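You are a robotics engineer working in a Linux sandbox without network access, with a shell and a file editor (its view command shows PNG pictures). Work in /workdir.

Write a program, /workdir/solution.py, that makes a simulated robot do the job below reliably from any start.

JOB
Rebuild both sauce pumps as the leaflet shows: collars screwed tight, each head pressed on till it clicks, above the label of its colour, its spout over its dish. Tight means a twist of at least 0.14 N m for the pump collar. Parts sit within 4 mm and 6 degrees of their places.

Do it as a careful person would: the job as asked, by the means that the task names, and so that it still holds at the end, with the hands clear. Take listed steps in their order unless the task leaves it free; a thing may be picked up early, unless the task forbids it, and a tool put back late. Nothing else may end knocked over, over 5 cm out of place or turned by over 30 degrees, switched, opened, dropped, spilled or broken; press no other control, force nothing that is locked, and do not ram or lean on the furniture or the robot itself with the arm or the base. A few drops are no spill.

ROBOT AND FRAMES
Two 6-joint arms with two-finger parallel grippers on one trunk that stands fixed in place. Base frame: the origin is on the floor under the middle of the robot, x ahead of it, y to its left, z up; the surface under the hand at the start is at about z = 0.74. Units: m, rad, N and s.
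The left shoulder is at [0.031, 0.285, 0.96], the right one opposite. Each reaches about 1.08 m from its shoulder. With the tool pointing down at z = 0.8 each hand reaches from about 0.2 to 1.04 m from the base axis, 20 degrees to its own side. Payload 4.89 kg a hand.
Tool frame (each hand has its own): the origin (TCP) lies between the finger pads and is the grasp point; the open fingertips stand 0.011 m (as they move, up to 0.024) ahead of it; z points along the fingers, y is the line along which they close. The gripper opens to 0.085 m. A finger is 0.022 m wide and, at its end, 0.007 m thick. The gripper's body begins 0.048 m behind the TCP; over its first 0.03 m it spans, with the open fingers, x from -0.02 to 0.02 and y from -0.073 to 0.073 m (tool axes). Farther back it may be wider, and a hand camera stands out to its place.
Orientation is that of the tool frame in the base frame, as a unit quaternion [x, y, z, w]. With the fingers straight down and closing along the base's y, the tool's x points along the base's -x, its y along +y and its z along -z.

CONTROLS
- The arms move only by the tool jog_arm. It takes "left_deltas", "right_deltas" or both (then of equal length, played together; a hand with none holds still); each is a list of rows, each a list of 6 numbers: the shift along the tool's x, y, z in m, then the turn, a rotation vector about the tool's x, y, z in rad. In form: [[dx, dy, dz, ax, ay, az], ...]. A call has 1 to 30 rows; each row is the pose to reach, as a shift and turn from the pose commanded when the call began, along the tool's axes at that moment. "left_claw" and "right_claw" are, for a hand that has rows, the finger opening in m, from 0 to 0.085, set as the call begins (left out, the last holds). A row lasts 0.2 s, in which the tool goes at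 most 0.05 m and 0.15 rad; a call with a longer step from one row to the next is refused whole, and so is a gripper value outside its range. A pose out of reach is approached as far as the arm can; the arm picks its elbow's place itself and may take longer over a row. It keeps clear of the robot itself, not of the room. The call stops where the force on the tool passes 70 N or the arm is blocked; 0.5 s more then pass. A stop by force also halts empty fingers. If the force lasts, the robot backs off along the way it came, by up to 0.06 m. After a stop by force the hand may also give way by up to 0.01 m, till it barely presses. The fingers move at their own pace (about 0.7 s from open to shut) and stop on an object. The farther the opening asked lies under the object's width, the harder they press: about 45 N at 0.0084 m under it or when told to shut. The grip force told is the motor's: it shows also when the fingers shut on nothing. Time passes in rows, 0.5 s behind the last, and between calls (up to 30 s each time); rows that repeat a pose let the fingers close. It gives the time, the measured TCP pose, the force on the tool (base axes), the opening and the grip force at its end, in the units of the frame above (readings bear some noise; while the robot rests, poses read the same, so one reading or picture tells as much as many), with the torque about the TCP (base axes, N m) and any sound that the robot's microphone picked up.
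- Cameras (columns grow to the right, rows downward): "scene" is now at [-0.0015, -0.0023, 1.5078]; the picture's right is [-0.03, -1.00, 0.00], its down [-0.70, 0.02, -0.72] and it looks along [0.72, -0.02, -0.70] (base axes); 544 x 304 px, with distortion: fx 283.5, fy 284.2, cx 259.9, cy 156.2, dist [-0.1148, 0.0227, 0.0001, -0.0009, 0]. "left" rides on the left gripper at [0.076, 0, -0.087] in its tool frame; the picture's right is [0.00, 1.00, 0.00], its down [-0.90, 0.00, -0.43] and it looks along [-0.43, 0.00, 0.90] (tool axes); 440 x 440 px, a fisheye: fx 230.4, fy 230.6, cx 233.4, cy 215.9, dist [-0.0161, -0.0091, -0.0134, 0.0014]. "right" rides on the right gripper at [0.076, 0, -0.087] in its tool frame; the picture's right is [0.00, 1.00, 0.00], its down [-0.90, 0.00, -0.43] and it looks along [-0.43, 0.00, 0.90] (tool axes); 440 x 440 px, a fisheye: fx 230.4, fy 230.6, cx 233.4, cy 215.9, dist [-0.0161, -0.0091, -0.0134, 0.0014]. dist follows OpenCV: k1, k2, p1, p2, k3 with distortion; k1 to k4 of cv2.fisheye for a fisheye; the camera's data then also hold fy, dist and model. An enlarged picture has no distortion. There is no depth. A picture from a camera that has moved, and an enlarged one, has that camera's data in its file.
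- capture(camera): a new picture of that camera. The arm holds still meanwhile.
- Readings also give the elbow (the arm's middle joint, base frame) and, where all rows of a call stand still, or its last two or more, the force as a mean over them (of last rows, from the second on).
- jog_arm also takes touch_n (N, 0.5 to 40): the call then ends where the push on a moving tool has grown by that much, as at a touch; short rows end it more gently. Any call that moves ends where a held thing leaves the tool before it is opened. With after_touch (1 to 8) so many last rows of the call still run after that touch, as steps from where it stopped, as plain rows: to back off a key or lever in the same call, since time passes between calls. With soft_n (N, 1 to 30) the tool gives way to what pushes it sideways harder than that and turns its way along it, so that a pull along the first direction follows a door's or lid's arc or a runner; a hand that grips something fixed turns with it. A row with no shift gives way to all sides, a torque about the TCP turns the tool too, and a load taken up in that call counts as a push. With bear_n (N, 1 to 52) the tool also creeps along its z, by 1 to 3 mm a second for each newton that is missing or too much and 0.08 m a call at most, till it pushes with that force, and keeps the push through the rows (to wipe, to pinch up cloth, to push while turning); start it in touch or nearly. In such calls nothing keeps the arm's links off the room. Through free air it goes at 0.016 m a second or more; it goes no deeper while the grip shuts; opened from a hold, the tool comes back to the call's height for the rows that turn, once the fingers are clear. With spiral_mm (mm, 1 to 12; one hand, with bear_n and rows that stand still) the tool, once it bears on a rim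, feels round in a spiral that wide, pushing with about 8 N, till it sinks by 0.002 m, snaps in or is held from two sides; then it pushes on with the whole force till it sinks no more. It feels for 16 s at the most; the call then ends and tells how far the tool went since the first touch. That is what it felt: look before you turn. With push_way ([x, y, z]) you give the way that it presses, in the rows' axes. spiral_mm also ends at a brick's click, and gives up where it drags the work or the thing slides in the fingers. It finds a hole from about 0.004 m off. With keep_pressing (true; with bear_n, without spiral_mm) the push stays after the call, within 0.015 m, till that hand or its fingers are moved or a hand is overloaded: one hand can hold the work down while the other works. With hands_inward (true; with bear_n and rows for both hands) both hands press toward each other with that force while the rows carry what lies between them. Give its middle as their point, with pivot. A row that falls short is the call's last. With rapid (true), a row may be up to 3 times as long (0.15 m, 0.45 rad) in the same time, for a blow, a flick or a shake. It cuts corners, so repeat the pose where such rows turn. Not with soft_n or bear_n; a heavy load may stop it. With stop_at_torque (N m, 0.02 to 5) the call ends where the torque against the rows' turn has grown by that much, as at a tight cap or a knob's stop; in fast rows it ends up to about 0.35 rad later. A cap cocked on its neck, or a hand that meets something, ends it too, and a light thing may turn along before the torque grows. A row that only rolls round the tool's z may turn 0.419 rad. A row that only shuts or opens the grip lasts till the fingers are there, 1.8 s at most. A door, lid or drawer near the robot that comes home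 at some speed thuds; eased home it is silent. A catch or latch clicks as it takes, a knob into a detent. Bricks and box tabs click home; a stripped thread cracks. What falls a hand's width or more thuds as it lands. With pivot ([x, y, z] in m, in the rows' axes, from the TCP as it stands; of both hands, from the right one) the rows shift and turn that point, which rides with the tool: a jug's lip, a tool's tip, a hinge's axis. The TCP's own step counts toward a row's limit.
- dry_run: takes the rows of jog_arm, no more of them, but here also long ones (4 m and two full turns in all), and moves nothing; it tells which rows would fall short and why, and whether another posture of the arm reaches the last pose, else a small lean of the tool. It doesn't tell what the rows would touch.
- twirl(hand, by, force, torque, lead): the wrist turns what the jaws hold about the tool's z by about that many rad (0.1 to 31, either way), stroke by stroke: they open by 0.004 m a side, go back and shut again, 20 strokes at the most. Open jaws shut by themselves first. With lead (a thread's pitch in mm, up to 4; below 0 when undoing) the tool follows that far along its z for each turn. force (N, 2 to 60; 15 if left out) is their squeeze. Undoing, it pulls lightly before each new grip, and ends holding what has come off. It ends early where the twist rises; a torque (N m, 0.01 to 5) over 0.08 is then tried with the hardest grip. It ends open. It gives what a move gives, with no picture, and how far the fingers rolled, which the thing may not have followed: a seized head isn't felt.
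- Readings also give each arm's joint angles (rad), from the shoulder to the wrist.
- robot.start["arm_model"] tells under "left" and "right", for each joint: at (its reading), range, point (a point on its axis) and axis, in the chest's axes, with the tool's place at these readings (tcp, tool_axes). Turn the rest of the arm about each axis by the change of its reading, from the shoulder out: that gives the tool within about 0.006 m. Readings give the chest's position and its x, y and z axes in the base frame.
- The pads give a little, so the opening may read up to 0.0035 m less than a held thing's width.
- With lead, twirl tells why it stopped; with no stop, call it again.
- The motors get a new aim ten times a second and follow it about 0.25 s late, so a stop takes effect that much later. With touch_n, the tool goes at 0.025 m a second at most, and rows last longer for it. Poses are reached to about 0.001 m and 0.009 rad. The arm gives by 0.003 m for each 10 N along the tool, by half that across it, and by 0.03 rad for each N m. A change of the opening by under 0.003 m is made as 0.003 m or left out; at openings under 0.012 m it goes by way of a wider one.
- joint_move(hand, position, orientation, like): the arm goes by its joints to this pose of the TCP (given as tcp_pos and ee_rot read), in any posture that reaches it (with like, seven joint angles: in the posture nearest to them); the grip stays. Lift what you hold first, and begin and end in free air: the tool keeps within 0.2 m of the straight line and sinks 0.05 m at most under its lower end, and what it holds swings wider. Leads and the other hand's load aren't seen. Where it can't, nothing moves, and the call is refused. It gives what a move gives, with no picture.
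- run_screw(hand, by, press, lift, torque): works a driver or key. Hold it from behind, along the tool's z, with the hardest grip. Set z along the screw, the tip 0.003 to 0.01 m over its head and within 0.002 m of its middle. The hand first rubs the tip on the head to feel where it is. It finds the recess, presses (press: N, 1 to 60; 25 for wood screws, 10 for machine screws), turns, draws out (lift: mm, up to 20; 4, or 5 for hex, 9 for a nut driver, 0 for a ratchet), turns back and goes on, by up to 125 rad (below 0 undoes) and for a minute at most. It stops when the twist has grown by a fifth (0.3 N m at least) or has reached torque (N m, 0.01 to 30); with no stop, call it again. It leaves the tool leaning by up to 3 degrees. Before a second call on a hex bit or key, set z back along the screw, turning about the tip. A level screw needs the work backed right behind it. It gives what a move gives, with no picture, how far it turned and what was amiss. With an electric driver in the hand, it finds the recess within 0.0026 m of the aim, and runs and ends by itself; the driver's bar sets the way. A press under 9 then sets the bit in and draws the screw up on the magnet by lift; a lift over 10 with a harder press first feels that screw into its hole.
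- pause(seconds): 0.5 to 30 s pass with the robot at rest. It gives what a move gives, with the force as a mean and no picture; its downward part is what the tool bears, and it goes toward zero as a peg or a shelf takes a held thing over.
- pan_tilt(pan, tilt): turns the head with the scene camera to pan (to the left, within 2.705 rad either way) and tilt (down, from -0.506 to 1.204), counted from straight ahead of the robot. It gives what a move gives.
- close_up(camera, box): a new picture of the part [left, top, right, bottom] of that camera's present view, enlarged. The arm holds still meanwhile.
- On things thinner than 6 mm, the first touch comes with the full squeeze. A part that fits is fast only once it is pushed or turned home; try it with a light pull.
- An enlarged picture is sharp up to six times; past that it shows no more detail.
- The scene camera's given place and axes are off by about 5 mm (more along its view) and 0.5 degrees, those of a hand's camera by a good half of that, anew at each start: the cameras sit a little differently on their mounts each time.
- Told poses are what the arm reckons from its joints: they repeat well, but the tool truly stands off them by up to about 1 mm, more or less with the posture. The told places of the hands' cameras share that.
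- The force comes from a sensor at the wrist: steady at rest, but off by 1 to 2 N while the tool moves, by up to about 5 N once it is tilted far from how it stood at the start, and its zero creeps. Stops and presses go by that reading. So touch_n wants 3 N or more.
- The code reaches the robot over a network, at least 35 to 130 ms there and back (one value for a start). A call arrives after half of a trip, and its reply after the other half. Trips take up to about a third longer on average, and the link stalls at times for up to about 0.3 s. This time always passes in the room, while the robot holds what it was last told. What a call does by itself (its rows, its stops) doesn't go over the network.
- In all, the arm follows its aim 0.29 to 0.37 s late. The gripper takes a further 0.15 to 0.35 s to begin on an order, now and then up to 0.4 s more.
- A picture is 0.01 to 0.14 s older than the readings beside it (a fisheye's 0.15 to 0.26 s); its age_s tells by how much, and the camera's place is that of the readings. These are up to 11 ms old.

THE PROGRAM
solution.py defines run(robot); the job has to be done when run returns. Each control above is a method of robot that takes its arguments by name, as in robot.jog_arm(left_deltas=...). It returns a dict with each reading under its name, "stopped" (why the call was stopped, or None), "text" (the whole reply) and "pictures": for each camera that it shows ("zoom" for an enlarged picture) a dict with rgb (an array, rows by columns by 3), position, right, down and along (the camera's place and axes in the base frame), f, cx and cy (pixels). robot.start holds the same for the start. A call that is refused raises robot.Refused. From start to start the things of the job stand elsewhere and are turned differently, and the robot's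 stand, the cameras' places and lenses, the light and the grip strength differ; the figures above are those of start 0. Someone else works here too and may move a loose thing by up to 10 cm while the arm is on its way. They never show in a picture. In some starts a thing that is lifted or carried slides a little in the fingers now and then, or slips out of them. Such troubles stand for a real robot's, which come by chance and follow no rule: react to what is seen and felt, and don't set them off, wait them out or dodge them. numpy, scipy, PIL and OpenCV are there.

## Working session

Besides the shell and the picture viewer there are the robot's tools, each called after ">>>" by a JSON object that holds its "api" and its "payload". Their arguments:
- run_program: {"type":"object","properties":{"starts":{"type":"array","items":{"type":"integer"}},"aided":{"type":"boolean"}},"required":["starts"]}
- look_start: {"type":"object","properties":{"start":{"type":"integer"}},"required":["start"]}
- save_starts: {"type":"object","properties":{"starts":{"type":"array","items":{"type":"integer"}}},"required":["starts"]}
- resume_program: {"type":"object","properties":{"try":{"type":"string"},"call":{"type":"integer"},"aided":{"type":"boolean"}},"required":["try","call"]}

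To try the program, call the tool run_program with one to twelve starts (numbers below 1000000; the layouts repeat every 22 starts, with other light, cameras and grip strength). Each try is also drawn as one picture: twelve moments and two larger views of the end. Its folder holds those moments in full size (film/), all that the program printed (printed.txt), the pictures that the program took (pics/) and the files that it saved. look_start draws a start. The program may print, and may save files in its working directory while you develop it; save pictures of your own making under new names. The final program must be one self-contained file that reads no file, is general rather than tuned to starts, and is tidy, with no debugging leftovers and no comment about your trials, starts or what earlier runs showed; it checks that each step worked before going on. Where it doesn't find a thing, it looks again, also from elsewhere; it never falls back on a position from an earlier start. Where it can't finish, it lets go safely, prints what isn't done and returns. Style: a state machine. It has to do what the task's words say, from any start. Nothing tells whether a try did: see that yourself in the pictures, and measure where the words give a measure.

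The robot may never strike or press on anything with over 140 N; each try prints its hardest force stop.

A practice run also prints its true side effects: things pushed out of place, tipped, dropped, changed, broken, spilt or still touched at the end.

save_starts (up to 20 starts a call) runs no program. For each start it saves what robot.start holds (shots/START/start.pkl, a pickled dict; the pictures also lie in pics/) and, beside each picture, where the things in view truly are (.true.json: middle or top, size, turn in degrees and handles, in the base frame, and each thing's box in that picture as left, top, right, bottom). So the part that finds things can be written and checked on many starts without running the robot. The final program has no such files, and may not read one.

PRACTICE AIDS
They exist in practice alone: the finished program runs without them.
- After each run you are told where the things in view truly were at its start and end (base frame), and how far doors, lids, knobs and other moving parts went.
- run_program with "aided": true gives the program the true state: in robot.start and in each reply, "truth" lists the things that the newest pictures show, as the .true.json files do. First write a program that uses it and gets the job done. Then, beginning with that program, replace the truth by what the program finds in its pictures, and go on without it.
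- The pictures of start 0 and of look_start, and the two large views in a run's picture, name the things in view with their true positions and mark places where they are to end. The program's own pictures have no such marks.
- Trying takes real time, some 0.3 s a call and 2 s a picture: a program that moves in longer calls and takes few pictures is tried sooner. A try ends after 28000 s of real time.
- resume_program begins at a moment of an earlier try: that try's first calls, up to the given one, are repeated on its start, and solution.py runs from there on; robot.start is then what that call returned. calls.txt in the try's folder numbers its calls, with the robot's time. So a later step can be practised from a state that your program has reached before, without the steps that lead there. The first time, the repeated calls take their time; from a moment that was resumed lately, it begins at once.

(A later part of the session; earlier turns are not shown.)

```bash
cd /workdir && cat src/g_plan.py
```

```text
# ---------------------------------------------------------------------------------------------
# How the parts are held and where they go
# ---------------------------------------------------------------------------------------------

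class Grip(NamedTuple):
    """A place to hold a thing, in millimetres: the point between the pads, the width there, how
    far the fingertips pass that point, and the directions that the hand may face. The pads close
    across the thing's axis, or else on its two ends."""
    point: tuple
    width: float
    bite: float
    spins: tuple = tuple(np.arange(24) * FULL / 24)
    cost: float = 0.0
    on_ends: bool = False


ACROSS_Y, ACROSS_X = (0.0, HALF), (QUARTER, -QUARTER)
FALLEN_ONLY = 1.0
HEAD_GRIPS = [Grip((0, 0, 38), 40, 7), Grip((0, 0, 41.5), 40, 5, cost=0.3), Grip((0, 0, 8), 22, 6, cost=FALLEN_ONLY),
              Grip((0, 0, 23), 46, 7, cost=FALLEN_ONLY, on_ends=True)]
GRIPS = {
    "stand": [Grip((0, y, 94), 20, 12, ACROSS_X) for y in (10, 36, 62)]
    + [Grip((x, y, 94), 9, 12, ACROSS_Y, 0.3) for x in (-56, -36, 36, 56) for y in (-26.5, 98.5)]
    + [Grip((x, y, 94), 10, 12, ACROSS_X, 0.3) for x in (-107, 107) for y in (15, 45)]
    + [Grip((x, 36, 119), 48, 6.5, ACROSS_Y) for x in (-56, 56)],
    "dish": [Grip((0, 0, 15), 52, 9), Grip((0, 0, 5), 48, 4, cost=FALLEN_ONLY)],
    "lid": [Grip((0, 0, 19.5), 48, 6.5, ACROSS_Y)]
    + [Grip((0, y, 19.5), 40, 6.5, ACROSS_X, 1.5) for y in (-21.5, 21.5)],
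    "barrel": [Grip((0, 0, 110), 30, 12), Grip((0, 0, 114), 30, 8, cost=0.15),
               Grip((0, 0, 60), 31, 10, cost=FALLEN_ONLY)],
    "ball": [Grip((0, 0, 8), 16, 5.5)],
    "spring": [Grip((0, 0, 41), 22.5, 9), Grip((0, 0, 25), 50, 6, cost=FALLEN_ONLY, on_ends=True)],
    "piston": [Grip((0, 0, 75), 12, 13), Grip((0, 0, 45), 12, 8, cost=0.6)],
    "collar": [Grip((0, 0, 10.5), 42, 7), Grip((0, 0, 5), 42, 4, cost=FALLEN_ONLY),
               Grip((0, 0, 8.7), 17.4, 8, cost=FALLEN_ONLY, on_ends=True)],
    "red head": HEAD_GRIPS,
    "cream head": HEAD_GRIPS,
}
FINGER_ROOM = 12 * MM
STAND_OFF = 0.05
RIM = 143 * MM
DISH_STEP, LID_STEP, COLLAR_STEP, HEAD_STEP = 2, 3, 8, 9
IN_BORE = ("ball", "spring")
LIFT = 0.035


class Grasp:
    """A tool pose in a thing's frame: a grip, turned about the thing's axis and pitched about the closing line."""

    def __init__(self, kind, grip, spin, pitch, bite, slide):
        self.kind, self.pitch, self.width = kind, pitch, grip.width * MM
        self.opening = self.width + FINGER_ROOM
        self.pivot = pose(np.multiply(grip.point, MM)) @ turn_z(spin)
        self.tool = (self.pivot @ turn_y(pitch) @ POINTING_DOWN @ turn_z(QUARTER * grip.on_ends)
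                     @ pose((slide * MM, 0, bite * MM - fingertips(self.width))))
        self.cost = grip.cost + 1.6 * abs(pitch) + 0.05 * abs(slide) + 0.1 * (grip.bite - bite)

    def fits(self):
        """Whether the fingers meet the thing with their pads alone."""
        skin = local(self.tool, self.kind.shape.skin)
        return (gripper(self.opening).gap(skin, 2 * MM) > 1.5 * MM
                and gripper(self.width + 2 * MM).gap(skin, 2 * MM) > 0.2 * MM)


@functools.lru_cache(maxsize=None)
def grasps(kind, upright):
    """The grasps for a thing that stands, or for one that does not; cheapest first."""
    pitches = ((0.17, 0.35, 0.52, 0.7, 0.87, 1.05) if upright
               else (0.35, 0.52, 0.7, 0.87, 1.05, 1.3, 1.57, 1.9, 2.2, 2.4, 2.6))
    grips = [grip for grip in GRIPS[kind.name] if grip.cost != FALLEN_ONLY or not upright]
    found = [Grasp(kind, grip, spin, sign * pitch, bite, slide) for grip in grips for spin in grip.spins
             for pitch in ((QUARTER,) if grip.on_ends else pitches) for sign in (1, -1)
             for bite, slide in ((grip.bite, 0), (grip.bite, 5), (grip.bite, -5), (4, 6), (4, -6))]
    found += [Grasp(kind, grip, spin, 0.0, grip.bite, 0) for grip in grips if not grip.on_ends for spin in grip.spins]
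    return sorted(found, key=lambda grasp: grasp.cost)


class Seat:
    """Where a part belongs on the stand; heights are given in millimetres over the table.

    The part comes in from above at the entry and rests at the height; one that is screwed or
    pressed on goes down further, to its home. The guide is the seat whose part shows the way
    in. Without one the stand does.
    """

    def __init__(self, step, name, side, y, entry, height, home=None, guide=None):
        self.step, self.kind, self.side, self.guide = step, KINDS[name], side, guide
        self.offset = pose(np.array([56 * side, y, height]) * MM)
        self.entry, self.height, self.home = (TABLE + level * MM for level in (entry, height, home or height))
        self.part, self.fastened, self.done = None, False, False

    def fastens(self):
        return self.home < self.height

    def __str__(self):
        return f"{self.kind.name} of the {'right' if self.side > 0 else 'left'} pump"


def pump_seats(side):
    """One pump's seats, numbered by the leaflet's steps. The head's colour waits for the label."""
    lid = Seat(LID_STEP, "lid", side, 36, 105, 98)
    barrel = Seat(4, "barrel", side, 36, 124, 21, guide=lid)
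    piston = Seat(7, "piston", side, 36, 143, 95, guide=barrel)
    return [Seat(DISH_STEP, "dish", side, -66.5, 105, 12), lid, barrel,
            Seat(5, "ball", side, 36, 143, 27, guide=barrel), Seat(6, "spring", side, 36, 143, 45, guide=barrel),
            piston, Seat(COLLAR_STEP, "collar", side, 36, 184, 138, 130, piston),
            Seat(HEAD_STEP, "cream head", side, 36, 184, 177.5, 170, piston)]


class World:
    """What is known of the table top and the things on it. Fallen kinds may be found any way up."""

    def __init__(self):
        self.things, self.doubted, self.fallen, self.top = [], [], set(), None
        self.seats = sorted(pump_seats(-1) + pump_seats(1), key=lambda seat: seat.step)

    @property
    def stand(self):
        return next(thing for thing in self.things if thing.kind.name == "stand")

    def waiting(self):
        """The seats of the leaflet's next step that are not done."""
        seats = [seat for seat in self.seats if not seat.done]
        return [seat for seat in seats if seat.step == seats[0].step]

    def seated(self):
        return [seat.part for seat in self.seats if seat.part]

    def loose(self):
        return [thing for thing in self.things
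                if thing.kind.name in GRIPS and thing not in [self.stand, *self.seated()]]

    def others(self, *without):
        return [thing for thing in self.things if thing not in without]

    def cloud(self, *without):
        return np.concatenate([thing.skin() for thing in self.others(*without)] + [np.zeros((0, 3))])

    def landings(self, seat):
        """Where a part may come to rest that falls into a seat. A barrel's flange may catch on the lid's tabs."""
        at = self.stand.pose @ seat.offset
        caught = [at @ lift(15 * MM) @ turn_z(angle) for angle in (0.26, 0.79, 1.31) if seat.kind.name == "barrel"]
        return [at_height(at, height) for height in {seat.height, seat.home}] + caught

    def hints(self, kind):
        """Poses worth a look for a kind: where it was last, and the free seats that it may have dropped into."""
        seats = [seat for seat in self.waiting() if seat.kind is kind and not seat.part and kind.name not in IN_BORE]
        return ([thing.pose for thing in self.loose() if thing.kind is kind]
                + [at for seat in seats for at in self.landings(seat)])

    def is_open(self, seat, part):
        """Whether no other loose thing lies in a part's way down into a seat."""
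        solids = part.shape.solids.moved(self.stand.pose @ seat.offset)
        way = sum((solids.moved(lift(rise)) for rise in np.linspace(0, seat.entry - seat.height, 5)), NOTHING)
        return all(way.gap(other.skin(), MM) >= 0 for other in self.loose() if other is not part)

    def sits_in(self, part, seat):
        """Whether a part is in a seat, though perhaps not yet home."""
        axis, play = (seat.guide.part.pose, 6 * MM) if seat.guide else (self.stand.pose @ seat.offset, 4 * MM)
        return (length((part.pose - axis)[:2, 3]) < play and lean(part.pose) < (0.2 if seat.fastens() else 0.09)
                and part.pose[2, 3] < (seat.entry + 2 * MM if seat.fastens() else seat.height + 4.5 * MM))

    def doubt(self, *things):
        """Note things that were not as the search had them; if that happens again, they may lie any way up."""
        for thing in things:
            if any(other.kind is thing.kind for other in self.doubted):
                self.fallen.add(thing.kind)
            self.doubted.append(copy.copy(thing))

    def trust(self, thing):
        """A credit for turning up as it was seen before, a debit for where it was sought in vain."""
        seen, doubted = (sum(other.kind is thing.kind and length(other.centre() - thing.centre()) < 0.008
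                             and abs(lean(other.pose) - lean(thing.pose)) < 0.5 for other in others)
                         for others in (self.things, self.doubted))
        return -0.08 * doubted if doubted else 0.04 * seen

    def move_stand(self, at):
        change = at @ inverse(self.stand.pose)
        for thing in [self.stand, *self.seated()]:
            thing.pose = rigid(change @ thing.pose)


# ---------------------------------------------------------------------------------------------
# Planning
# ---------------------------------------------------------------------------------------------

class Plan(NamedTuple):
    """Take a thing from where it is to a goal pose: in a seat, or else on the table."""
    cost: float
    thing: Thing
    hand: str
    grasp: Grasp
    goal: np.ndarray
    seat: Seat = None


class Stroke(NamedTuple):
    """Push a thing along the table with the shut fingers, from one tool pose to another."""
    hand: str
    start: np.ndarray
    end: np.ndarray


class Picker(NamedTuple):
    """The grasps on offer, cheapest first, and what each costs for a hand."""
    grasps: list
    cost: object


def backed(tool, distance=STAND_OFF):
    return tool @ lift(-distance)


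def at_height(at, height):
    return lift(height - at[2, 3]) @ at


def distance(start, goal):
    """How far apart two poses are, with a turn counted by the arc at a finger's length."""
    return length(goal[:3, 3] - start[:3, 3]) + 0.1 * length(rotation_vector(inverse(start) @ goal))


def headings(period):
    return [turn_z(angle) for angle in np.arange(0, FULL - 0.01, period or FULL / 24)]


def let_go_height(seat, goal, tool, width):
    """The seat's height, unless the fingers have to stop above the barrel's rim."""
    if seat.guide is None or seat.guide.kind.name != "barrel":
        return seat.height
    return max(seat.height, TABLE + RIM + 2 * MM + goal[2, 3] - gripper(width).moved(tool).bottom())


class Planner:
    """Chooses grasps, places and routes that the arms can reach and that keep clear of things."""

    def __init__(self, world, arms):
        self.world, self.arms = world, arms
        self.failures = Counter()

    def gap(self, hand, tool, body, cloud, limit):
        return (body.moved(tool) + self.arms[hand].links(tool)).gap(cloud, limit)

    def crowding(self, hand, tools, opening, cloud):
        """A cost for passing near things; infinite for touching them."""
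        gap = 8 * MM
        for tool in tools:
            gap = min(gap, self.gap(hand, tool, gripper(opening) + CAMERA_BODY, cloud, gap))
            if gap < 1.4 * MM:
                return math.inf
        return 1.5 * (1 - gap / (8 * MM)) ** 2

    def stop_cost(self, hand, grasp, tool, floor, rise, cloud, flattest=0.4):
        """The cost of standing at a tool pose and of leaving it, both straight up and backwards."""
        if tool[2, 2] > -flattest:
            return math.inf
        cost = max(self.arms[hand].strain(at) for at in (tool, backed(tool), lift(rise) @ tool))
        headroom = (gripper(grasp.width) + CAMERA_BODY).moved(tool).bottom() - floor
        if cost == math.inf or headroom < MM or not grasp.fits:
            return math.inf
        cost += 0.5 * max(0.0, 0.8 + tool[2, 2]) + max(0.0, 2 - headroom / MM)
        tools = [tool, backed(tool, STAND_OFF / 2), backed(tool), lift(rise / 2) @ tool, lift(rise) @ tool]
        return cost + self.crowding(hand, tools, grasp.opening, cloud)

    def picker(self, thing):
        """The ways to take hold of a thing where it is."""
        floor = thing.solids().bottom()
        cloud = self.world.cloud(thing)
        cloud = cloud[cloud[:, 2] > floor + 2 * MM]
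        around = solids_of(self.world.others(thing), thing.centre(), 0.15)

        @functools.lru_cache(maxsize=None)
        def cost(hand, grasp):
            tool = thing.pose @ grasp.tool
            total = self.stop_cost(hand, grasp, tool, floor, LIFT, cloud)
            if total < math.inf:
                total += 2 * around.hide((backed(tool) @ CAMERA)[:3, 3], thing.skin()[::25] + 3 * MM * UP).mean()
            return grasp.cost + total + 0.5 * self.failures[hand, grasp]
        return Picker(grasps(thing.kind, is_upright(thing.pose)), cost)

    def carry(self, thing, picker, goals, seat=None, steepest=math.pi, bound=math.inf):
        """The cheapest way to take a thing to one of the goal poses."""
        riders = self.world.seated() if thing is self.world.stand else []
        cloud, known, best = self.world.cloud(thing, *riders), {}, None
        for grasp in picker.grasps:
            if grasp.cost + 0.2 >= bound:
                break
            for hand in HANDS if abs(grasp.pitch) <= steepest else ():
                for goal in goals if picker.cost(hand, grasp) + 0.1 < bound else ():
                    tool = goal @ grasp.tool
                    key = hand, (np.round(tool, 4) + 0.0).tobytes()
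                    if key not in known:
                        drop = let_go_height(seat, goal, tool, grasp.width) - goal[2, 3] if seat else 0.0
                        rise = seat.entry + 0.012 - goal[2, 3] - drop if seat else LIFT
                        known[key] = self.stop_cost(hand, grasp, lift(drop) @ tool, TABLE, rise, cloud)
                    if picker.cost(hand, grasp) + known[key] < bound:
                        bound = picker.cost(hand, grasp) + known[key]
                        best = Plan(bound, thing, hand, grasp, goal, seat)
        return best

    def to_seat(self, part, picker, seat, bound=math.inf):
        if not self.world.is_open(seat, part):
            return None
        goals = [self.world.stand.pose @ seat.offset @ turn for turn in headings(part.kind.period)]
        under_spout = seat.step == DISH_STEP and any("head" in other.kind.name for other in self.world.seated())
        steepest = 0.9 if under_spout else 0.4 if seat.step in (DISH_STEP, COLLAR_STEP) else 0.55
        return self.carry(part, picker, goals, seat, steepest, bound)

    def spots(self, part, keep_clear, border=0.08):
< truncated lines 311-338 >
...= 0.012
                         and inset(self.world.top, place(goal, part.kind.centre)) > 0.03]
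                plan = self.carry(part, picker, goals)
                if plan and (not seats or self.leads_on(plan, seats)):
                    return plan
        return None

    def turn_over(self, part, picker, cloud, spots):
        """Bring a part that is upside down so far round that it tips on to its foot or its side when let go."""
        picks = sorted(((picker.cost(hand, grasp), hand, grasp) for grasp in picker.grasps for hand in HANDS),
                       key=lambda pick: pick[0])
        tilt, best = 0.95 if part.kind.period == ROUND else 1.4, None
        for spot in spots:
            for (cost, hand, grasp), turn in itertools.product(picks[:150], headings(ROUND)[::2]):
                goal = pose((*spot, 0)) @ turn @ turn_y(-math.copysign(tilt, grasp.pitch)) @ inverse(grasp.pivot)
                foot = part.shape.solids.moved(goal).bottom()
                body = (gripper(grasp.opening) + CAMERA_BODY).moved(goal @ grasp.tool)
                fall = max(0.0, foot + 8 * MM - body.bottom())
                goal, cost = lift(TABLE + fall - foot) @ goal, cost + 50 * fall
                if cost < (best.cost if best else math.inf) and part.shape.solids.moved(goal).gap(cloud, 0.02) >= 0.02:
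                    cost += self.stop_cost(hand, grasp, goal @ grasp.tool, TABLE, LIFT, cloud, flattest=0.05)
                    if cost < (best.cost if best else math.inf):
                        best = Plan(cost, part, hand, grasp, goal)
            if best:
                return best
        return None

    def leads_on(self, plan, seats):
        """Whether a part could go on towards one of the seats from a plan's goal."""
        part, before = plan.thing, plan.thing.pose
        part.pose = plan.goal
        picker = self.picker(part)
        onward = (any(self.to_seat(part, picker, seat, 3.0) for seat in seats)
                  or not is_upright(part.pose) and self.to_table(part, picker, seats=seats, may_lie=False))
        part.pose = before
        return bool(onward)

    def covers(self, part):
        """The loose things that hang over a part."""
        lifted = [part.solids().moved(lift(height)).grown(-MM) for height in (0.01, 0.025, 0.04)]
        return [other for other in self.world.loose() if other is not part
                and min(solids.gap(other.skin(), MM) for solids in lifted) < 0]

    def clear_away(self, parts, keep_clear):
        for part in parts:
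            plan = None if self.covers(part) else self.to_table(part, self.picker(part), keep_clear)
            if plan:
                return plan
        covering = [other for part in parts for other in self.covers(part) if other not in parts]
        return self.clear_away(covering + parts, keep_clear) if covering else None

    def next_move(self, seats):
        """The best move towards filling one of the seats: direct, by way of the table, or clearing the way."""
        parts = [part for part in self.world.loose() if any(seat.kind is part.kind for seat in seats)]
        for part in parts:
            if part.kind.name == "spring" and part.pose[:3, 2] @ unit(part.centre() * (1, 1, 0)) > 0.3:
                part.pose = part.pose @ turned_about(part.kind.centre, turn_y(HALF))
        pickers = {part: self.picker(part) for part in parts if not self.covers(part)}
        best = None
        for (part, picker), seat in itertools.product(pickers.items(), seats):
            if seat.kind is part.kind:
                best = self.to_seat(part, picker, seat, best.cost if best else 4.0) or best
        for part, picker in pickers.items():
            best = best or self.to_table(part, picker, seats=[seat for seat in seats if seat.kind is part.kind])
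        for part in parts:
            near = [other for other in self.world.loose() if other is not part
                    and part.solids().gap(other.skin(), 0.1) < 0.1]
            near.sort(key=lambda other: (other not in self.covers(part), part.solids().gap(other.skin(), 0.1)))
            around = [part.skin() + (dx, dy, 0) for dx in (-0.04, 0.04) for dy in (-0.04, 0.04)]
            best = best or self.clear_away(near, around)
        return best

    def stroke(self, part, shift, cloud):
        """The steepest way for shut fingers to push a part along by a shift."""
        body, solids, skin, way = gripper(0.0) + CAMERA_BODY, part.solids(), part.skin(), unit(shift)
        height = solids.bottom() + 3 * MM
        behind = (*part.centre()[:2], height + 5 * MM) - np.outer(np.arange(0, 0.1, 0.002), way)
        contact = behind[np.flatnonzero(solids.distance(behind) < 6 * MM).max(initial=0)]
        turns = headings(FULL / 12)
        for tilt, bearing, roll in itertools.product((0.0, 0.3, 0.55, 0.8, 1.0), turns, turns):
            start = pose(contact - (0.016 + 0.03 * tilt) * way) @ bearing @ turn_y(tilt) @ roll @ POINTING_DOWN
            start = backed(start, fingertips(0.0))
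            start = lift(height - body.moved(start).bottom()) @ start
            descent = [backed(start, back) for back in (STAND_OFF, STAND_OFF / 2, 0.0)]
            sweep = [pose(shift * share) @ start for share in np.linspace(0.2, 1, 5)]
            for hand in HANDS:
                if (self.is_clear(hand, descent + sweep + [backed(sweep[-1])], body, cloud, 2 * MM)
                        and self.is_clear(hand, descent, body, skin, 3 * MM)):
                    return Stroke(hand, start, sweep[-1])
        return None

    def shove(self, part):
        """A push that brings a part which cannot be gripped further into the open."""
        solids, centre, cloud = part.solids(), part.centre(), self.world.cloud(part)
        cloud = cloud[cloud[:, 2] > solids.bottom() + 3 * MM]
        tall = cKDTree(cloud[cloud[:, 2] > TABLE + 0.06, :2])
        room = solids.gap(cloud, 4 * MM) - 3 * MM

        def cost(point):
            return (10 * max(0.0, 0.1 - tall.query(point[:2])[0]) + 4 * max(0.0, point[0] - 0.8)
                    + 15 * max(0.0, 0.09 - inset(self.world.top, point)))

        shifts = [turn[:3, 0] * span for turn in headings(ROUND) for span in (0.05, 0.09, 0.13)]
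        for shift in sorted(shifts, key=lambda shift: cost(centre + shift) + 2 * length(shift)):
            if (solids.bottom() < TABLE + 0.02 and cost(centre + shift) < cost(centre) + 0.1
                    and all(solids.gap(cloud - shift * share, 4 * MM) > room for share in np.linspace(0.15, 1, 7))):
                stroke = self.stroke(part, shift, cloud)
                if stroke:
                    return stroke
        return None

    def fastening(self, seat):
        """The easiest grasp on a part that sits in its seat; a collar is taken from straight above."""
        picker = self.picker(seat.part)
        plans = [Plan(picker.cost(hand, grasp), seat.part, hand, grasp, seat.part.pose, seat)
                 for grasp in picker.grasps if abs(grasp.pitch) <= 0.55 * (seat.step == HEAD_STEP) for hand in HANDS]
        return min((plan for plan in plans if plan.cost < math.inf), key=lambda plan: plan.cost, default=None)

    def viewpoint(self, hand, eye, target):
        """The easiest tool pose that brings a hand's camera to the eye and the target into its view."""
        cloud, best = self.world.cloud(), None
        facing = pose(eye) @ between(-UP, target - eye) @ POINTING_DOWN
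        for spin, ahead in itertools.product(np.arange(24) * FULL / 24, (0.0, 0.2, 0.4)):
            tool = facing @ turn_z(spin) @ turn_x(-ahead) @ inverse(hand.mount)
            turn = length(rotation_vector(inverse(hand.tool) @ tool))
            cost = hand.arm.strain(tool) + 2 * (1 + tool[2, 2]) + 0.1 * turn
            if cost < (best[0] if best else math.inf) and self.is_clear(hand.name, [tool], hand.body(), cloud, 0.012):
                best = cost, tool

    def works_at(self, stand, elbow=0.36):
        """Whether some hand can point straight down at each dish and pump of a stand."""
        stops = [(side * 56 * MM, y * MM, z * MM) for side in (1, -1) for y, z in ((-66.5, 145), (36, 232))]
        return all(any(arm.strain(pose(point) @ POINTING_DOWN, elbow) < math.inf for arm in self.arms.values())
                   for point in place(stand, stops))

    def stand_move(self, away_from=None):
        """The shortest slide that brings the stand within reach, and away from a part that lies too close to it.

        Parts in its way are moved first. Once the lids cover its walls, it is pulled by the tabs of one.
        """
        world, stand, loose = self.world, self.world.stand, self.world.loose()
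        block = box((-112, 112), (-103, 103), (0, 105)).moved(stand.pose)
        fixed = world.cloud(stand, *loose, *world.seated())
        shifts = [np.array([x, y, 0.0]) for x in np.arange(-0.24, 0.06, 0.01) for y in np.arange(-0.2, 0.201, 0.01)]
        if away_from:
            skin = away_from.skin()
            room = block.gap(skin, 0.2) + 0.06
            shifts = [shift for shift in shifts if block.gap(skin - shift, room) >= room]
        shifts = [shift for shift in shifts
                  if inset(world.top, stand.pose[:3, 3] + shift) > 0.105
                  and self.works_at(pose(shift) @ stand.pose, 0.41)]
        options = []
        for shift in sorted(shifts, key=length)[:160:2]:
            swept = sum((block.moved(pose(shift * share)) for share in (0.2, 0.4, 0.6, 0.8, 1)), NOTHING)
            if swept.gap(fixed, 0.01) >= block.gap(fixed, 0.01):
                blockers = [part for part in loose if swept.gap(part.skin(), 0.012) < block.gap(part.skin(), 0.012)]
                options.append((length(shift) + 0.03 * len(blockers), shift, swept, blockers))
        picker, covered = self.picker(stand), any(part.kind.name == "lid" for part in world.seated())
        for _, shift, swept, blockers in sorted(options, key=lambda option: option[0])[:12]:
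            def pull_cost(hand, grasp):
                off_centre = place(stand.pose, grasp.pivot[:3, 3] - (0, 0.02, 0)) - stand.pose[:3, 3]
                lever = np.cross(off_centre, unit(shift))[2]
                return picker.cost(hand, grasp) + 15 * abs(lever) if (grasp.width > 0.04) == covered else math.inf
            plan = (self.clear_away(blockers, [swept.grown(0.02).skin(0.015)]) if blockers
                    else self.carry(stand, Picker(picker.grasps, pull_cost), [pose(shift) @ stand.pose], steepest=0.9))
            if plan:
                return plan
        return None

    def is_clear(self, hand, path, body, cloud, margin):
        return (all(self.arms[hand].strain(tool, 0.2) < math.inf for tool in path)
                and all(self.gap(hand, tool, body, cloud, margin) >= margin
                        and body.moved(tool).bottom() > TABLE + margin
                        for tool in path))

    def slack(self, hand, tool, body, cloud):
        """The margin that can be asked for on the way to or from a tight place."""
        return min(4 * MM, self.gap(hand, tool, body, cloud, 5 * MM) - MM, body.moved(tool).bottom() - TABLE - MM)

    def is_passable(self, hand, start, corners, goal, body, cloud, margin):
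        """Whether the way through the corners keeps the margin, and its first and last leg what they can of it."""
        line = self.arms[hand].line
        across = corners[:1] + [tool for leg in zip(corners, corners[1:]) for tool in line(*leg, 0.03)]
        ends = (start, line(start, corners[0], 0.015)), (goal, line(corners[-1], goal, 0.015)[:-1])
        return (self.is_clear(hand, across, body, cloud, margin)
                and all(self.is_clear(hand, leg, body, cloud, self.slack(hand, end, body, cloud)) for end, leg in ends))

    def route(self, hand, start, goal, body, cloud):
        """Corners of a way to the goal: straight if that is free, else up, across and down."""
        arm = self.arms[hand]
        slack = min(self.slack(hand, end, body, cloud) for end in (start, goal))
        margin = min(0.018, slack + 0.08 * max(0.0, distance(start, goal) - 0.03))
        if self.is_clear(hand, arm.line(start, goal, 0.02), body, cloud, margin):
            return [goal]
        vias = itertools.product(np.arange(0, 0.3, 0.03), (0, 0.04, 0.09, 0.16))
        for rise, pull in sorted(vias, key=lambda via: via[0] + 2 * via[1]):
            corners = []
            for end in (start, goal):
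                inward = unit((arm.base - end[:3, 3]) * (1, 1, 0))
                corner = at_height(end, max(start[2, 3], goal[2, 3]) + rise)
                corners.append(pose(inward * pull) @ corner if arm.solve(corner)[2] < 0.8 else corner)
            if self.is_passable(hand, start, corners, goal, body, cloud, 0.018):
                return corners + [goal]
        return None

    def lift_off(self, hand, tool, body, cloud):
        """Where to lift a load to: out of what it sits in, and inward if it is near the table's edge."""
        point, top = tool[:3, 3], self.world.top
        inward = unit(np.array([inset(top, point + step) - inset(top, point - step) for step in 0.05 * np.eye(3)]))
        slanted = pose(LIFT * UP + inward * np.clip(0.1 - inset(top, point), 0, 0.045)) @ tool
        if self.is_clear(hand, self.arms[hand].line(tool, slanted, 0.012), body, cloud, 4 * MM):
            return slanted
        lifted = [lift(height) @ tool for height in np.arange(LIFT, 0.15, 0.02)]
        return next((at for at in lifted if self.is_clear(hand, [at], body, cloud, 2 * MM)), lifted[0])

    def low_route(self, hand, start, goal, body, cloud):
        """A way for a load that keeps it low and away from the table's edge, so that a slip does little harm."""
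        straight = [start] + self.arms[hand].line(start, goal, 0.028)
        aside = np.cross(UP, unit((goal - start)[:3, 3] * (1, 1, 0)))
        best, least = None, math.inf
        for detour in (0.0, 0.05, -0.05, 0.1, -0.1, 0.16, -0.16):
            way = [pose(aside * detour * math.sin(angle)) @ tool
                   for tool, angle in zip(straight, np.linspace(0, math.pi, len(straight)))]
            way = [lift(TABLE + LIFT - body.moved(tool).bottom()) @ tool for tool in way]
            rises = [next((rise for rise in np.linspace(0, 0.54, 14) ** 2
                           if self.is_clear(hand, [lift(rise) @ tool], body, cloud, 0.022)), 1.0) for tool in way]
            rises = grey_closing(maximum_filter1d(rises, 3), 5)
            way = [lift(rise) @ tool for rise, tool in zip(rises, way)]
            points = np.array([tool[:3, 3] for tool in way])
            exposure = 1 + 4 * np.clip(1 - np.array([inset(self.world.top, point) for point in points]) / 0.15, 0, 2)
            risk = ((LIFT + rises) * exposure)[1:] @ (length(np.diff(points, axis=0)) + 0.005)
            if risk < least and self.is_passable(hand, start, way, goal, body, cloud, 8 * MM):
                best, least = way + [goal], risk
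        return best
```

View /workdir/pics/m.png

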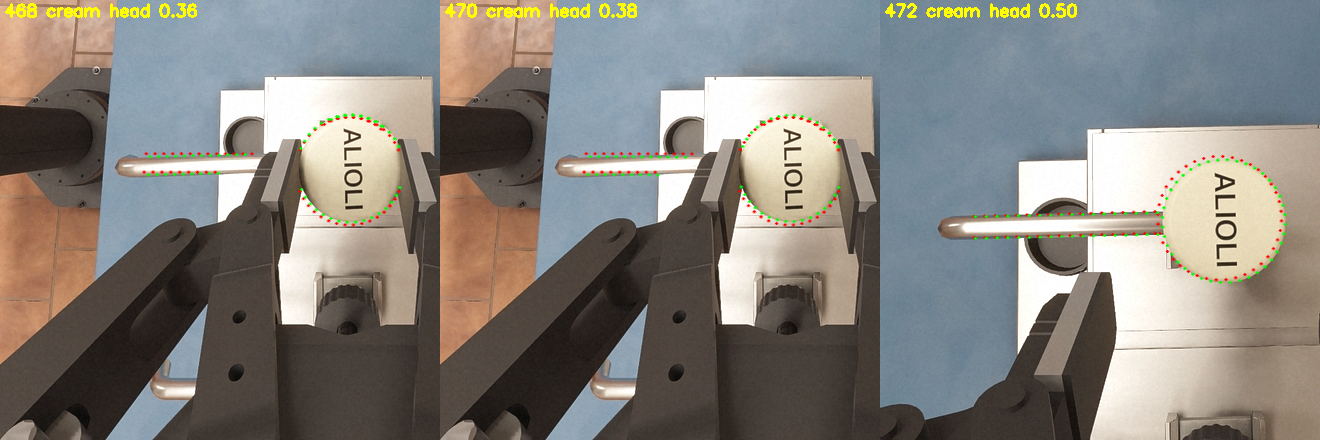

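```bash
cd /workdir && cat src/d_vision.py && sed -n 1,72p src/e_kinds.py && cat src/h_rig.py
```

```text
# ---------------------------------------------------------------------------------------------
# Fitting a shape's edges to pictures
# ---------------------------------------------------------------------------------------------

class View:
    """An enlarged picture with its camera pose and the solids that stand in its way."""

    def __init__(self, picture, camera, blockers=NOTHING):
        self.image = np.log(np.asarray(picture["rgb"], np.float32) + 12)
        self.focal = picture["f"]
        self.centre = np.array([picture["cx"], picture["cy"]]) - 0.5
        self.camera, self.eye, self.blockers = camera, camera[:3, 3], blockers

    def project(self, points):
        seen = local(self.camera, points)
        return (self.centre + self.focal * seen[..., :2] / np.maximum(seen[..., 2:], 1e-3)).astype(np.float32)

    def covers(self, points, border=4):
        pixels = self.project(points)
        return ((pixels > border) & (pixels < np.array(self.image.shape[1::-1]) - 1 - border)).all(axis=-1)

    def sample(self, image, points):
        """Values of an image at a two-dimensional array of points."""
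        return cv2.remap(image, self.project(points), None, cv2.INTER_LINEAR, borderMode=cv2.BORDER_REPLICATE)

    def outline(self, shape, at, around):
        """The shape's edge samples that this view shows: their points, tangents and normals."""
        centre, tangent, wire = place(at, shape.edges[:, :3]), shape.edges[:, 3:6] @ at[:3, :3].T, shape.edges[:, 6:]
        side = np.cross(tangent, self.eye - centre)
        apart = length(side)[:, None] + 1e-9
        sine = np.clip(wire / apart, -1, 1)
        normal = (side * np.sqrt(1 - sine ** 2) + np.cross(side, tangent) * sine) / apart
        point = centre + wire * normal
        rows = np.flatnonzero(self.covers(point) & (apart[:, 0] > 0.2 * length(self.eye - centre)))
        if len(rows):
            solids = shape.solids.moved(at).grown(-0.4 * MM) + (self.blockers + around).grown(1.2 * MM)
            rows = rows[~solids.hide(self.eye, point[rows])]
        return point[rows], tangent[rows], normal[rows]


PROFILE = np.linspace(-1, 1, 41)


class Evidence:
    """The picture edges found across each visible edge sample of a shape at a guessed pose."""

    def __init__(self, shape, at, views, around, reach):
        parts = [self._measure(view, *view.outline(shape, at, around), reach) for view in views]
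        parts = [part for part in parts if part is not None]
        self.count = sum(len(part[0]) for part in parts)
        if self.count:
            self.points, self.normals, self.pixel, self.offsets, self.strengths = map(np.concatenate, zip(*parts))

    @staticmethod
    def _measure(view, points, tangents, normals, reach):
        if len(points) < 6:
            return None
        pixel = local(view.camera, points)[:, 2] / view.focal
        step = np.maximum(reach, 5 * pixel) * (PROFILE[1] - PROFILE[0])
        spread = max(1.0, 0.8 * float(np.median(step / pixel)))
        image = cv2.GaussianBlur(view.image, (0, 0), 0.7 * spread)
        across = points[:, None] + normals[:, None] * (step[:, None] * PROFILE / (PROFILE[1] - PROFILE[0]))[..., None]
        along = tangents * (1.5 * spread * pixel)[:, None]
        before, middle, after = (view.sample(image, across + k * along[:, None]) for k in (-1, 0, 1))
        slope = length(np.gradient(before + middle + after, axis=1)) / 3 * (spread * pixel / step)[:, None]
        skew = length(after - before) / 3
        left, top, right = slope[:, :-2], slope[:, 1:-1], slope[:, 2:]
        power = np.maximum(top ** 2 - 2 * skew[:, 1:-1] ** 2, 0)
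        peak = (top > left) & (top >= right)
        strength = np.where(peak, power / (power + 0.025 ** 2), 0) * (0.6 + 0.4 * top / (top + 0.1))
        shift = np.clip(0.5 * (right - left) / np.maximum(2 * top - left - right, 1e-9), -0.5, 0.5)
        offset = (np.arange(top.shape[1]) - top.shape[1] // 2 + shift) * step[:, None]
        best = np.argsort(-strength, axis=1)[:, :5]
        return points, normals, pixel, np.take_along_axis(offset, best, 1), np.take_along_axis(strength, best, 1)

    def levers(self, pivot):
        """How far each sample moves across its edge for a shift and turn in the pivot's axes."""
        normals = self.normals @ pivot[:3, :3]
        return np.hstack([normals, np.cross(local(pivot, self.points), normals)])

    def support(self, moves, width):
        """For each sample and picture edge, how well they meet after the samples' moves."""
        return self.strengths * np.exp(-0.5 * ((moves[..., None] - self.offsets) / width[:, None]) ** 2)


class Fit:
    """The pose near a guess at which a shape's edges match the pictures best.

    The play gives the expected error of the guess: three shifts and three turns in the axes of
    the pivot. The match is the share of the visible edges that the pictures confirm, in the
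    direction where it is least. The score is that share over all edges, and lower where little
    of the shape is in view.
    """

    def __init__(self, shape, guess, views, play, pivot=None, around=NOTHING, reach=6 * MM):
        pivot = guess if pivot is None else pivot
        play, change = np.asarray(play, float), np.zeros(6)
        random = np.random.default_rng(0)
        self.pose, self.match, self.score, self.count = guess, 0.0, 0.0, 0
        for span in (reach, reach / 2, 1.5 * MM, 1.5 * MM):
            seen = Evidence(shape, self.pose, views, around, span)
            if seen.count < 12:
                return
            moved = pivot @ pose(change[:3] * play[:3])
            levers = seen.levers(moved) * play
            step = np.zeros(6)
            if span > 2 * MM:
                step = self._explore(seen, levers, change, span, random)
            for width in span * np.array([0.2, 0.2, 0.14, 0.14, 0.1, 0.1]):
                step = self._settle(seen, levers, change, step, np.maximum(width, 0.9 * seen.pixel))
            change = change + step
            self.pose = rigid(pivot @ pose(change[:3] * play[:3], change[3:] * play[3:]) @ inverse(pivot) @ guess)
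        self.count = seen.count
        width = np.maximum(0.35 * MM, 0.7 * seen.pixel)
        hits, *misses = seen.support(levers @ step + np.array([[0], [-4], [-3], [3], [4]]) * width, width).max(axis=2)
        hits -= 0.6 * np.mean(misses, axis=0)
        across = np.linalg.svd(seen.normals, full_matrices=False)[2][:2]
        facing = (seen.normals @ across.T @ circle(1 / MM, 0, 16)[:8, :2].T) ** 4
        weakest = ((hits @ facing + 4 * hits.mean()) / (facing.sum(axis=0) + 4)).min()
        self.match = float(weakest) * min(1.0, seen.count / 30)
        self.score = float(hits.mean()) * min(1.0, seen.count / 30) * min(1.0, seen.count / (0.5 * len(shape.edges)))

    @staticmethod
    def _explore(seen, levers, change, span, random):
        """A random search that narrows round its best trials."""
        width = np.maximum(0.18 * span, seen.pixel)
        scale = np.minimum(1.2, 0.45 * span / (np.sqrt((levers ** 2).mean(axis=0)) * 1.4 + 1e-9))
        table = seen.support(PROFILE[:, None] * span, width).max(axis=2)
        best = np.zeros((1, 6))
        for shrink in (1.0, 0.4, 0.2):
            parents = best[random.integers(len(best), size=500)]
            trials = np.vstack([best, parents + random.normal(size=(500, 6)) * scale * shrink])
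            cells = np.rint((trials @ levers.T / span + 1) * (len(PROFILE) // 2))
            cells = np.clip(cells, 0, len(PROFILE) - 1).astype(int)
            merit = table[cells, np.arange(seen.count)].mean(axis=1) - 0.004 * ((trials + change) ** 2).sum(axis=1)
            best = trials[np.argsort(-merit)[:12]]
        return best[0]

    @staticmethod
    def _settle(seen, levers, change, step, width):
        """One round of robust least squares."""
        support = seen.support(levers @ step, width)
        total = support.sum(axis=1)
        aim = (support * seen.offsets).sum(axis=1) / (total + 1e-9)
        weight = total / (total + 0.3) * np.minimum(total, 1) / width ** 2 * min(1.0, 30 / seen.count)
        return np.linalg.solve(levers.T * weight @ levers + np.eye(6), levers.T @ (weight * aim) - change)
# ---------------------------------------------------------------------------------------------
# The things on the table
# ---------------------------------------------------------------------------------------------

TABLE = 0.74


class Kind:
    """A sort of thing: its shape, how many there are, and the ways it can rest.

    Each rest is a turn from the upright, with the period of the headings that look different.
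    Each deck is a level face that parts can lie on: its middle and half its size, in millimetres.
    """

    def __init__(self, name, shape, number, period, tipped=(), facing=0.0, sway=0.02, decks=()):
        self.name, self.shape, self.number = name, shape, number
        self.period, self.sway, self.decks = period, sway, decks
        self.rests = [(lift(-shape.solids.moved(turn).bottom()) @ turn, cycle)
                      for turn, cycle in [(turn_z(facing), period), *tipped]]
        self.centre = (shape.skin.min(axis=0) + shape.skin.max(axis=0)) / 2
        self.radius = length(shape.skin - self.centre).max()


class Thing:
    def __init__(self, kind, at, score):
        self.kind, self.shape, self.pose, self.score = kind, kind.shape, at, score

    def solids(self):
        return self.shape.solids.moved(self.pose)

    def skin(self):
        return place(self.pose, self.shape.skin)

    def centre(self):
        return place(self.pose, self.kind.centre)

    def decks(self):
        """The corners of each of the thing's decks."""
        corners = np.array([(1, 1, 0), (-1, 1, 0), (-1, -1, 0), (1, -1, 0)])
        return [place(self.pose, (middle + corners * (*half, 0)) * MM) for middle, half in self.kind.decks]


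def solids_of(things, near, radius):
    close = [thing for thing in things if length(thing.centre() - near) < radius + thing.kind.radius]
    return sum((thing.solids() for thing in close), NOTHING)


ROUND, QUARTER, HALF, FULL = 0.0, math.pi / 2, math.pi, 2 * math.pi
HEAD_RESTS = [(turn_y(1.3), FULL), (turn_y(-1.3), FULL), (turn_y(HALF), FULL)]
KINDS = {kind.name: kind for kind in (
    Kind("stand", STAND, 1, FULL, sway=0.003, decks=[((0, -67, 12), (112, 36)), ((0, 36, 105), (112, 67))]),
    Kind("leaflet", LEAFLET, 1, QUARTER, facing=-0.75 * math.pi, sway=0.003),
    Kind("left rack", RACKS[0], 1, FULL, sway=0.003, decks=[((0, 0, 8), (62, 102))]),
    Kind("right rack", RACKS[1], 1, FULL, sway=0.003, decks=[((0, 0, 8), (62, 102))]),
    Kind("lid", LID, 2, HALF, decks=[((0, 0, 10.8), (52, 64))]),
    Kind("red head", RED_HEAD, 1, FULL, HEAD_RESTS, sway=0.08),
    Kind("barrel", BARREL, 2, QUARTER, [(turn_y(1.54), FULL), (turn_y(HALF), QUARTER)]),
    Kind("cream head", CREAM_HEAD, 1, FULL, HEAD_RESTS, sway=0.08),
    Kind("dish", DISH, 2, ROUND, [(turn_y(HALF), ROUND)]),
    Kind("collar", COLLAR, 2, ROUND, [(turn_y(HALF), ROUND), (turn_y(QUARTER), FULL)]),
    Kind("piston", PISTON, 2, ROUND, [(turn_y(1.64), FULL)]),
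    Kind("spring", SPRING, 2, ROUND, [(turn_y(QUARTER), HALF)]),
    Kind("ball", BALL, 2, ROUND, sway=0.0),
)}


def is_upright(at):
    return lean(at) < 0.6


def is_upside_down(at):
    return lean(at) > 2.3
# ---------------------------------------------------------------------------------------------
# Moving and looking
# ---------------------------------------------------------------------------------------------

class Trouble(Exception):
    """A step did not work out."""


class Hand:
    """One arm with its gripper and camera. The load is what it holds, in the tool frame."""

    def __init__(self, robot, name):
        self.robot, self.name, self.side = robot, name, 1 if name == "left" else -1
        self.arm = Arm(robot.start["arm_model"][name], np.array(robot.start["chest position"]))
        self.lens = robot.start["pictures"][name]
        self.read(robot.start)
        self.mount = inverse(self.tool) @ camera_pose(self.lens)
        self.told_mounts = [self.mount]
        self.load = NOTHING

    def read(self, reply):
        self.tool = pose(reply[f"{self.name}_tcp_pos"], Rotation.from_quat(reply[f"{self.name}_ee_rot"]).as_rotvec())
        self.force = np.array(reply[f"{self.name}_contact_force"])
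        self.width, self.squeeze = reply[f"{self.name}_grip_width"], reply[f"{self.name}_gripper_force"]

    def fingers(self):
        return fingers(round(max(self.width, 0.0), 3))

    def body(self):
        return gripper(round(max(self.width, 0.0), 3)) + CAMERA_BODY + self.load

    def is_at(self, goal):
        error = inverse(self.tool) @ goal
        return length(error[:3, 3]) < 4 * MM and length(rotation_vector(error)) < 0.03

    def path(self, corners, step=0.044, turn=0.135):
        """Rows through the corners. Sharp ones and the last are repeated, so that the arm does not cut them."""
        stops, poses = [self.tool, *corners], []
        legs = unit(np.diff([stop[:3, 3] for stop in stops + stops[-1:]], axis=0))
        for start, goal, leg, next_leg in zip(stops, corners, legs, legs[1:]):
            poses += self.arm.line(start, goal, step, turn) + [goal] * bool(leg @ next_leg < 0.85)
        return poses

    def move(self, *corners):
        """Move through free air."""
        for way in (corners, corners[-1:]):
            stopped = jog({self: self.path(way) + [way[-1]]})["stopped"]
            if stopped:
                raise Trouble(f"the {self.name} arm was stopped: {stopped}")
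            if self.is_at(corners[-1]):
                return
        raise Trouble(f"the {self.name} arm fell short of its goal")

    def feel(self, *corners, force=6.0):
        """Move slowly; True if something is touched on the way."""
        return bool(jog({self: self.path(corners, 0.01, 0.05)}, touch_n=force)["stopped"])

    def set_opening(self, opening):
        return jog({self: [self.tool]}, **{f"{self.name}_claw": min(opening, WIDE_OPEN)})

    def picture(self, points, margin):
        """An enlarged picture of the points with a margin round them."""
        seen = local(self.tool @ self.mount, points)
        angles = np.arctan2(length(seen[:, :2]), seen[:, 2])[:, None] * unit(seen[:, :2])
        pixels = np.clip(self.lens["f"] * angles + (self.lens["cx"], self.lens["cy"]), 0, 440)
        half = np.ptp(pixels, axis=0).max() / 2 + self.lens["f"] * math.atan(margin / length(seen).mean())
        half = min(max(half, 37), 170)
        middle = np.clip((pixels.min(axis=0) + pixels.max(axis=0)) / 2, half, 440 - half)
        window = [*(middle - half).tolist(), *(middle + half).tolist()]
        picture = self.robot.close_up(camera=self.name, box=window)["pictures"]["zoom"]
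        self.told_mounts.append(inverse(self.tool) @ camera_pose(picture))
        self.tool = camera_pose(picture) @ inverse(np.mean(self.told_mounts, axis=0))
        return picture

    def look(self, points, margin=10 * MM):
        picture = self.picture(points, margin)
        return View(picture, self.tool @ self.mount, self.fingers().moved(self.tool))


def camera_pose(picture):
    return rigid(frame(picture["position"], picture["right"], picture["down"], picture["along"]))


def jog(paths, **options):
    """Take each hand through its list of poses, until the lists end or the robot stops."""
    count = max(len(path) for path in paths.values())
    for first in range(0, count, 30):
        rows = {}
        for hand, path in paths.items():
            steps = [inverse(hand.tool) @ at for at in (path + path[-1:] * count)[first:min(count, first + 30)]]
            rows[f"{hand.name}_deltas"] = [[*step[:3, 3].tolist(), *rotation_vector(step).tolist()] for step in steps]
        reply = hand.robot.jog_arm(**rows, **options)
        for hand in paths:
            hand.read(reply)
        if reply["stopped"]:
            break
    return reply


def park_pose(hand):
    return pose((0.45, 0.62 * hand.side, 1.12)) @ POINTING_DOWN


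def survey_stops(hand, round_number):
    """Points on the table and the tool poses that look at them; each round uses other places."""
    dx, dy = 0.03 * math.sin(2.2 * round_number), 0.05 * math.sin(1.3 * round_number)
    across = np.array([0.27, 0.09, -0.09, -0.27]) + 0.35 * hand.side + dy
    stops = []
    for x, distance, slant, row in ((0.69, 0.39, 0.175, across), (0.99, 0.44, 0.52, across[::-1])):
        for y in row:
            target = np.array([x + dx, y, TABLE])
            tool = turn_y(CAMERA_PITCH - slant - 0.26) @ POINTING_DOWN
            eye = target + distance * np.array([-math.sin(slant), 0, math.cos(slant)])
            stops.append((target, pose(eye - place(tool, CAMERA[:3, 3])) @ tool))
    return stops
```

```bash
cd /workdir && grep -n "DROP\|SETBACK\|^APPROACH\|found:" runs/023_start74/log.txt | cut -c1-230 | head -70
```

```text
7:  found: red head [675 -79 763] 0.56 FALSE | true: 
9:APPROACH 17s (real 47) barrel left pitch 0 at [723 138 740] -> None [620 25 740] cost 0.02
42:APPROACH 50s (real 65) stand left pitch -10 at [901 49 740] -> None [791 79 740] cost 0.59
55:  found: red head [675 -78 763] 0.56 FALSE | true: 
57:APPROACH 90s (real 102) stand left pitch 0 at [799 81 740] -> None [789 81 740] cost 0.04
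69:  found: red head [675 -78 763] 0.60 FALSE | true: 
76:APPROACH 152s (real 149) dish left pitch 0 at [628 272 740] -> dish of the right pump [731 18 752] cost 0.31
96:  DROP in insert dish 0.30
100:  ?? SETBACK the dish is not in the fingers.
121:APPROACH 188s (real 173) dish right pitch 0 at [732 -204 740] -> dish of the left pump [715 129 752] cost 0.35
154:APPROACH 226s (real 202) lid left pitch -10 at [963 280 740] -> lid of the left pump [817 142 838] cost 0.41
180:APPROACH 257s (real 225) lid right pitch -10 at [914 -168 739] -> lid of the right pump [832 31 838] cost 0.70
200:  DROP in insert lid 0.60
233:APPROACH 307s (real 267) barrel left pitch 0 at [621 25 740] -> barrel of the left pump [817 143 761] cost 0.06
261:  DROP in insert barrel 0.27
265:  ?? SETBACK the barrel is not in the fingers.
363:  ?? SETBACK the barrel of the left pump sits askew.
365:APPROACH 345s (real 301) barrel right pitch -10 at [887 -422 739] -> barrel of the right pump [832 32 761] cost 0.52
396:  ?? SETBACK the right arm was stopped: stopped in row 12 (right hand): the held thing left the tool; the commanded pose is now the measured one.
401:  found: red head [675 -79 764] 0.59 FALSE; barrel [959 -132 758] 0.57 lying; barrel [1070 116 757] 0.38 FALSE | true: pump barrel [817 142 837] tilt 0 MISSED; pump barrel [958 -131 757] tilt 88
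403:APPROACH 424s (real 394) barrel right pitch -109 at [907 -165 756] -> None [839 -139 755] cost 3.51
428:  found: red head [675 -79 763] 0.61 FALSE; barrel [785 -109 759] 0.60 lying; barrel [1072 115 757] 0.43 FALSE | true: pump barrel [817 142 837] tilt 0 MISSED; pump barrel [785 -109 757] tilt 88
430:APPROACH 540s (real 499) barrel right pitch -50 at [838 -138 757] -> None [785 -110 740] cost 3.54
489:APPROACH 608s (real 538) barrel left pitch -10 at [786 -110 735] -> barrel of the left pump [817 143 762] cost 0.32
557:  ?? SETBACK the left hand has no free way.
563:  ?? SETBACK the left hand has no free way.
602:  ?? SETBACK the barrel is not where it was.
607:  found: red head [675 -79 763] 0.59 FALSE; barrel [778 -168 757] 0.54 lying; barrel [1069 115 756] 0.43 FALSE | true: pump lid [830 122 859] tilt 6 MISSED; pump barrel [831 120 830] tilt 6 MISSED; pump barrel [777 -168 757] t
609:APPROACH 720s (real 664) barrel right pitch -60 at [748 -114 756] -> None [770 -155 740] cost 3.30
679:  ?? SETBACK the part does not stay put in the fingers.
685:  ?? SETBACK the right hand has no free way.
710:APPROACH 790s (real 711) barrel right pitch -10 at [773 -155 737] -> barrel of the right pump [832 32 762] cost 0.52
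857:  ?? SETBACK the barrel does not go down.
882:APPROACH 894s (real 824) barrel left pitch -10 at [770 -156 740] -> barrel of the left pump [817 143 762] cost 0.53
917:  ?? SETBACK the left arm fell short of its goal.
954:APPROACH 946s (real 867) barrel right pitch -10 at [770 -157 741] -> barrel of the right pump [832 32 762] cost 0.53
1008:  ?? SETBACK there is no way to fit the barrel of the left pump.
1011:  found: red head [675 -78 763] 0.59 FALSE; barrel [872 42 873] 0.40 FALSE | true: pump lid [829 121 859] tilt 6 MISSED; pump barrel [830 119 830] tilt 6 MISSED
1013:APPROACH 1036s (real 946) barrel right pitch -30 at [865 102 874] -> barrel of the left pump [817 143 762] cost 1.20
1029:  ?? SETBACK the barrel is not where it was.
1034:  found: red head [675 -78 763] 0.62 FALSE; barrel [826 83 863] 0.34 FALSE | true: pump lid [829 121 859] tilt 6 MISSED; pump barrel [830 119 830] tilt 6 MISSED
1036:APPROACH 1121s (real 1045) barrel left pitch -90 at [768 101 861] -> None [846 -110 755] cost 3.39
1051:  ?? SETBACK the barrel is not where it was.
1056:  found: red head [675 -79 763] 0.61 FALSE; barrel [836 160 877] 0.36 FALSE | true: pump lid [829 121 859] tilt 6 MISSED; pump barrel [830 119 830] tilt 6 MISSED
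1058:APPROACH 1208s (real 1114) barrel right pitch -40 at [893 144 887] -> None [785 -110 740] cost 1.77
1078:  ?? SETBACK the barrel is not in the fingers.
1084:  found: red head [676 -78 763] 0.53 FALSE; barrel [1069 113 755] 0.39 FALSE | true: pump lid [829 121 859] tilt 6 MISSED; pump barrel [830 119 830] tilt 6 MISSED
1088:  ?? SETBACK there is no way to fit the barrel of the left pump.
1091:  found: red head [675 -79 764] 0.58 FALSE; barrel [1066 -147 756] 0.36 FALSE | true: pump lid [829 121 859] tilt 6 MISSED; pump barrel [830 119 830] tilt 6 MISSED
1095:  ?? SETBACK there is no way to fit the barrel of the left pump.
1098:  found: red head [675 -79 763] 0.62 FALSE; barrel [829 -8 875] 0.37 FALSE | true: pump lid [829 121 859] tilt 6 MISSED; pump barrel [830 119 830] tilt 6 MISSED
1100:APPROACH 1446s (real 1301) barrel left pitch -40 at [888 1 882] -> None [785 -110 740] cost 1.86
1114:  ?? SETBACK the barrel is not in the fingers.
1120:  found: red head [676 -78 763] 0.57 FALSE; barrel [1118 158 757] 0.37 FALSE | true: pump lid [829 121 859] tilt 6 MISSED; pump barrel [830 119 830] tilt 6 MISSED
1124:  ?? SETBACK there is no way to fit the barrel of the left pump.
1127:  found: red head [675 -79 763] 0.59 FALSE; barrel [702 -302 766] 0.36 FALSE | true: pump lid [829 121 859] tilt 6 MISSED; pump barrel [830 119 830] tilt 6 MISSED
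1129:APPROACH 1605s (real 1425) barrel right pitch -30 at [704 -242 756] -> barrel of the left pump [817 143 762] cost 2.41
1140:APPROACH 1635s (real 1439) barrel right pitch -40 at [703 -245 768] -> None [770 -155 740] cost 2.35
1154:  ?? SETBACK the barrel is not in the fingers.
1160:  found: red head [675 -79 763] 0.60 FALSE; barrel [837 158 865] 0.38 FALSE | true: pump lid [829 121 859] tilt 6 MISSED; pump barrel [830 119 830] tilt 6 MISSED
1162:APPROACH 1705s (real 1504) barrel right pitch -40 at [895 141 872] -> None [785 -110 740] cost 2.67
1177:  ?? SETBACK the barrel is not in the fingers.
1183:  found: red head [675 -79 763] 0.62 FALSE; barrel [704 -310 765] 0.33 FALSE | true: pump lid [829 121 859] tilt 6 MISSED; pump barrel [830 119 830] tilt 6 MISSED
1185:APPROACH 1800s (real 1586) barrel right pitch -50 at [704 -249 764] -> None [770 -155 740] cost 2.16
1196:APPROACH 1839s (real 1603) barrel right pitch -50 at [703 -246 766] -> None [770 -155 740] cost 3.09
1210:  ?? SETBACK the barrel is not in the fingers.
1216:  found: red head [675 -79 763] 0.62 FALSE; barrel [701 -308 765] 0.37 FALSE | true: pump lid [829 121 859] tilt 6 MISSED; pump barrel [830 119 830] tilt 6 MISSED
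1218:APPROACH 1905s (real 1666) barrel right pitch -40 at [702 -247 763] -> None [770 -155 740] cost 2.37
1229:APPROACH 1939s (real 1680) barrel right pitch 50 at [703 -246 766] -> None [770 -155 740] cost 3.09
1243:  ?? SETBACK the barrel is not in the fingers.
```

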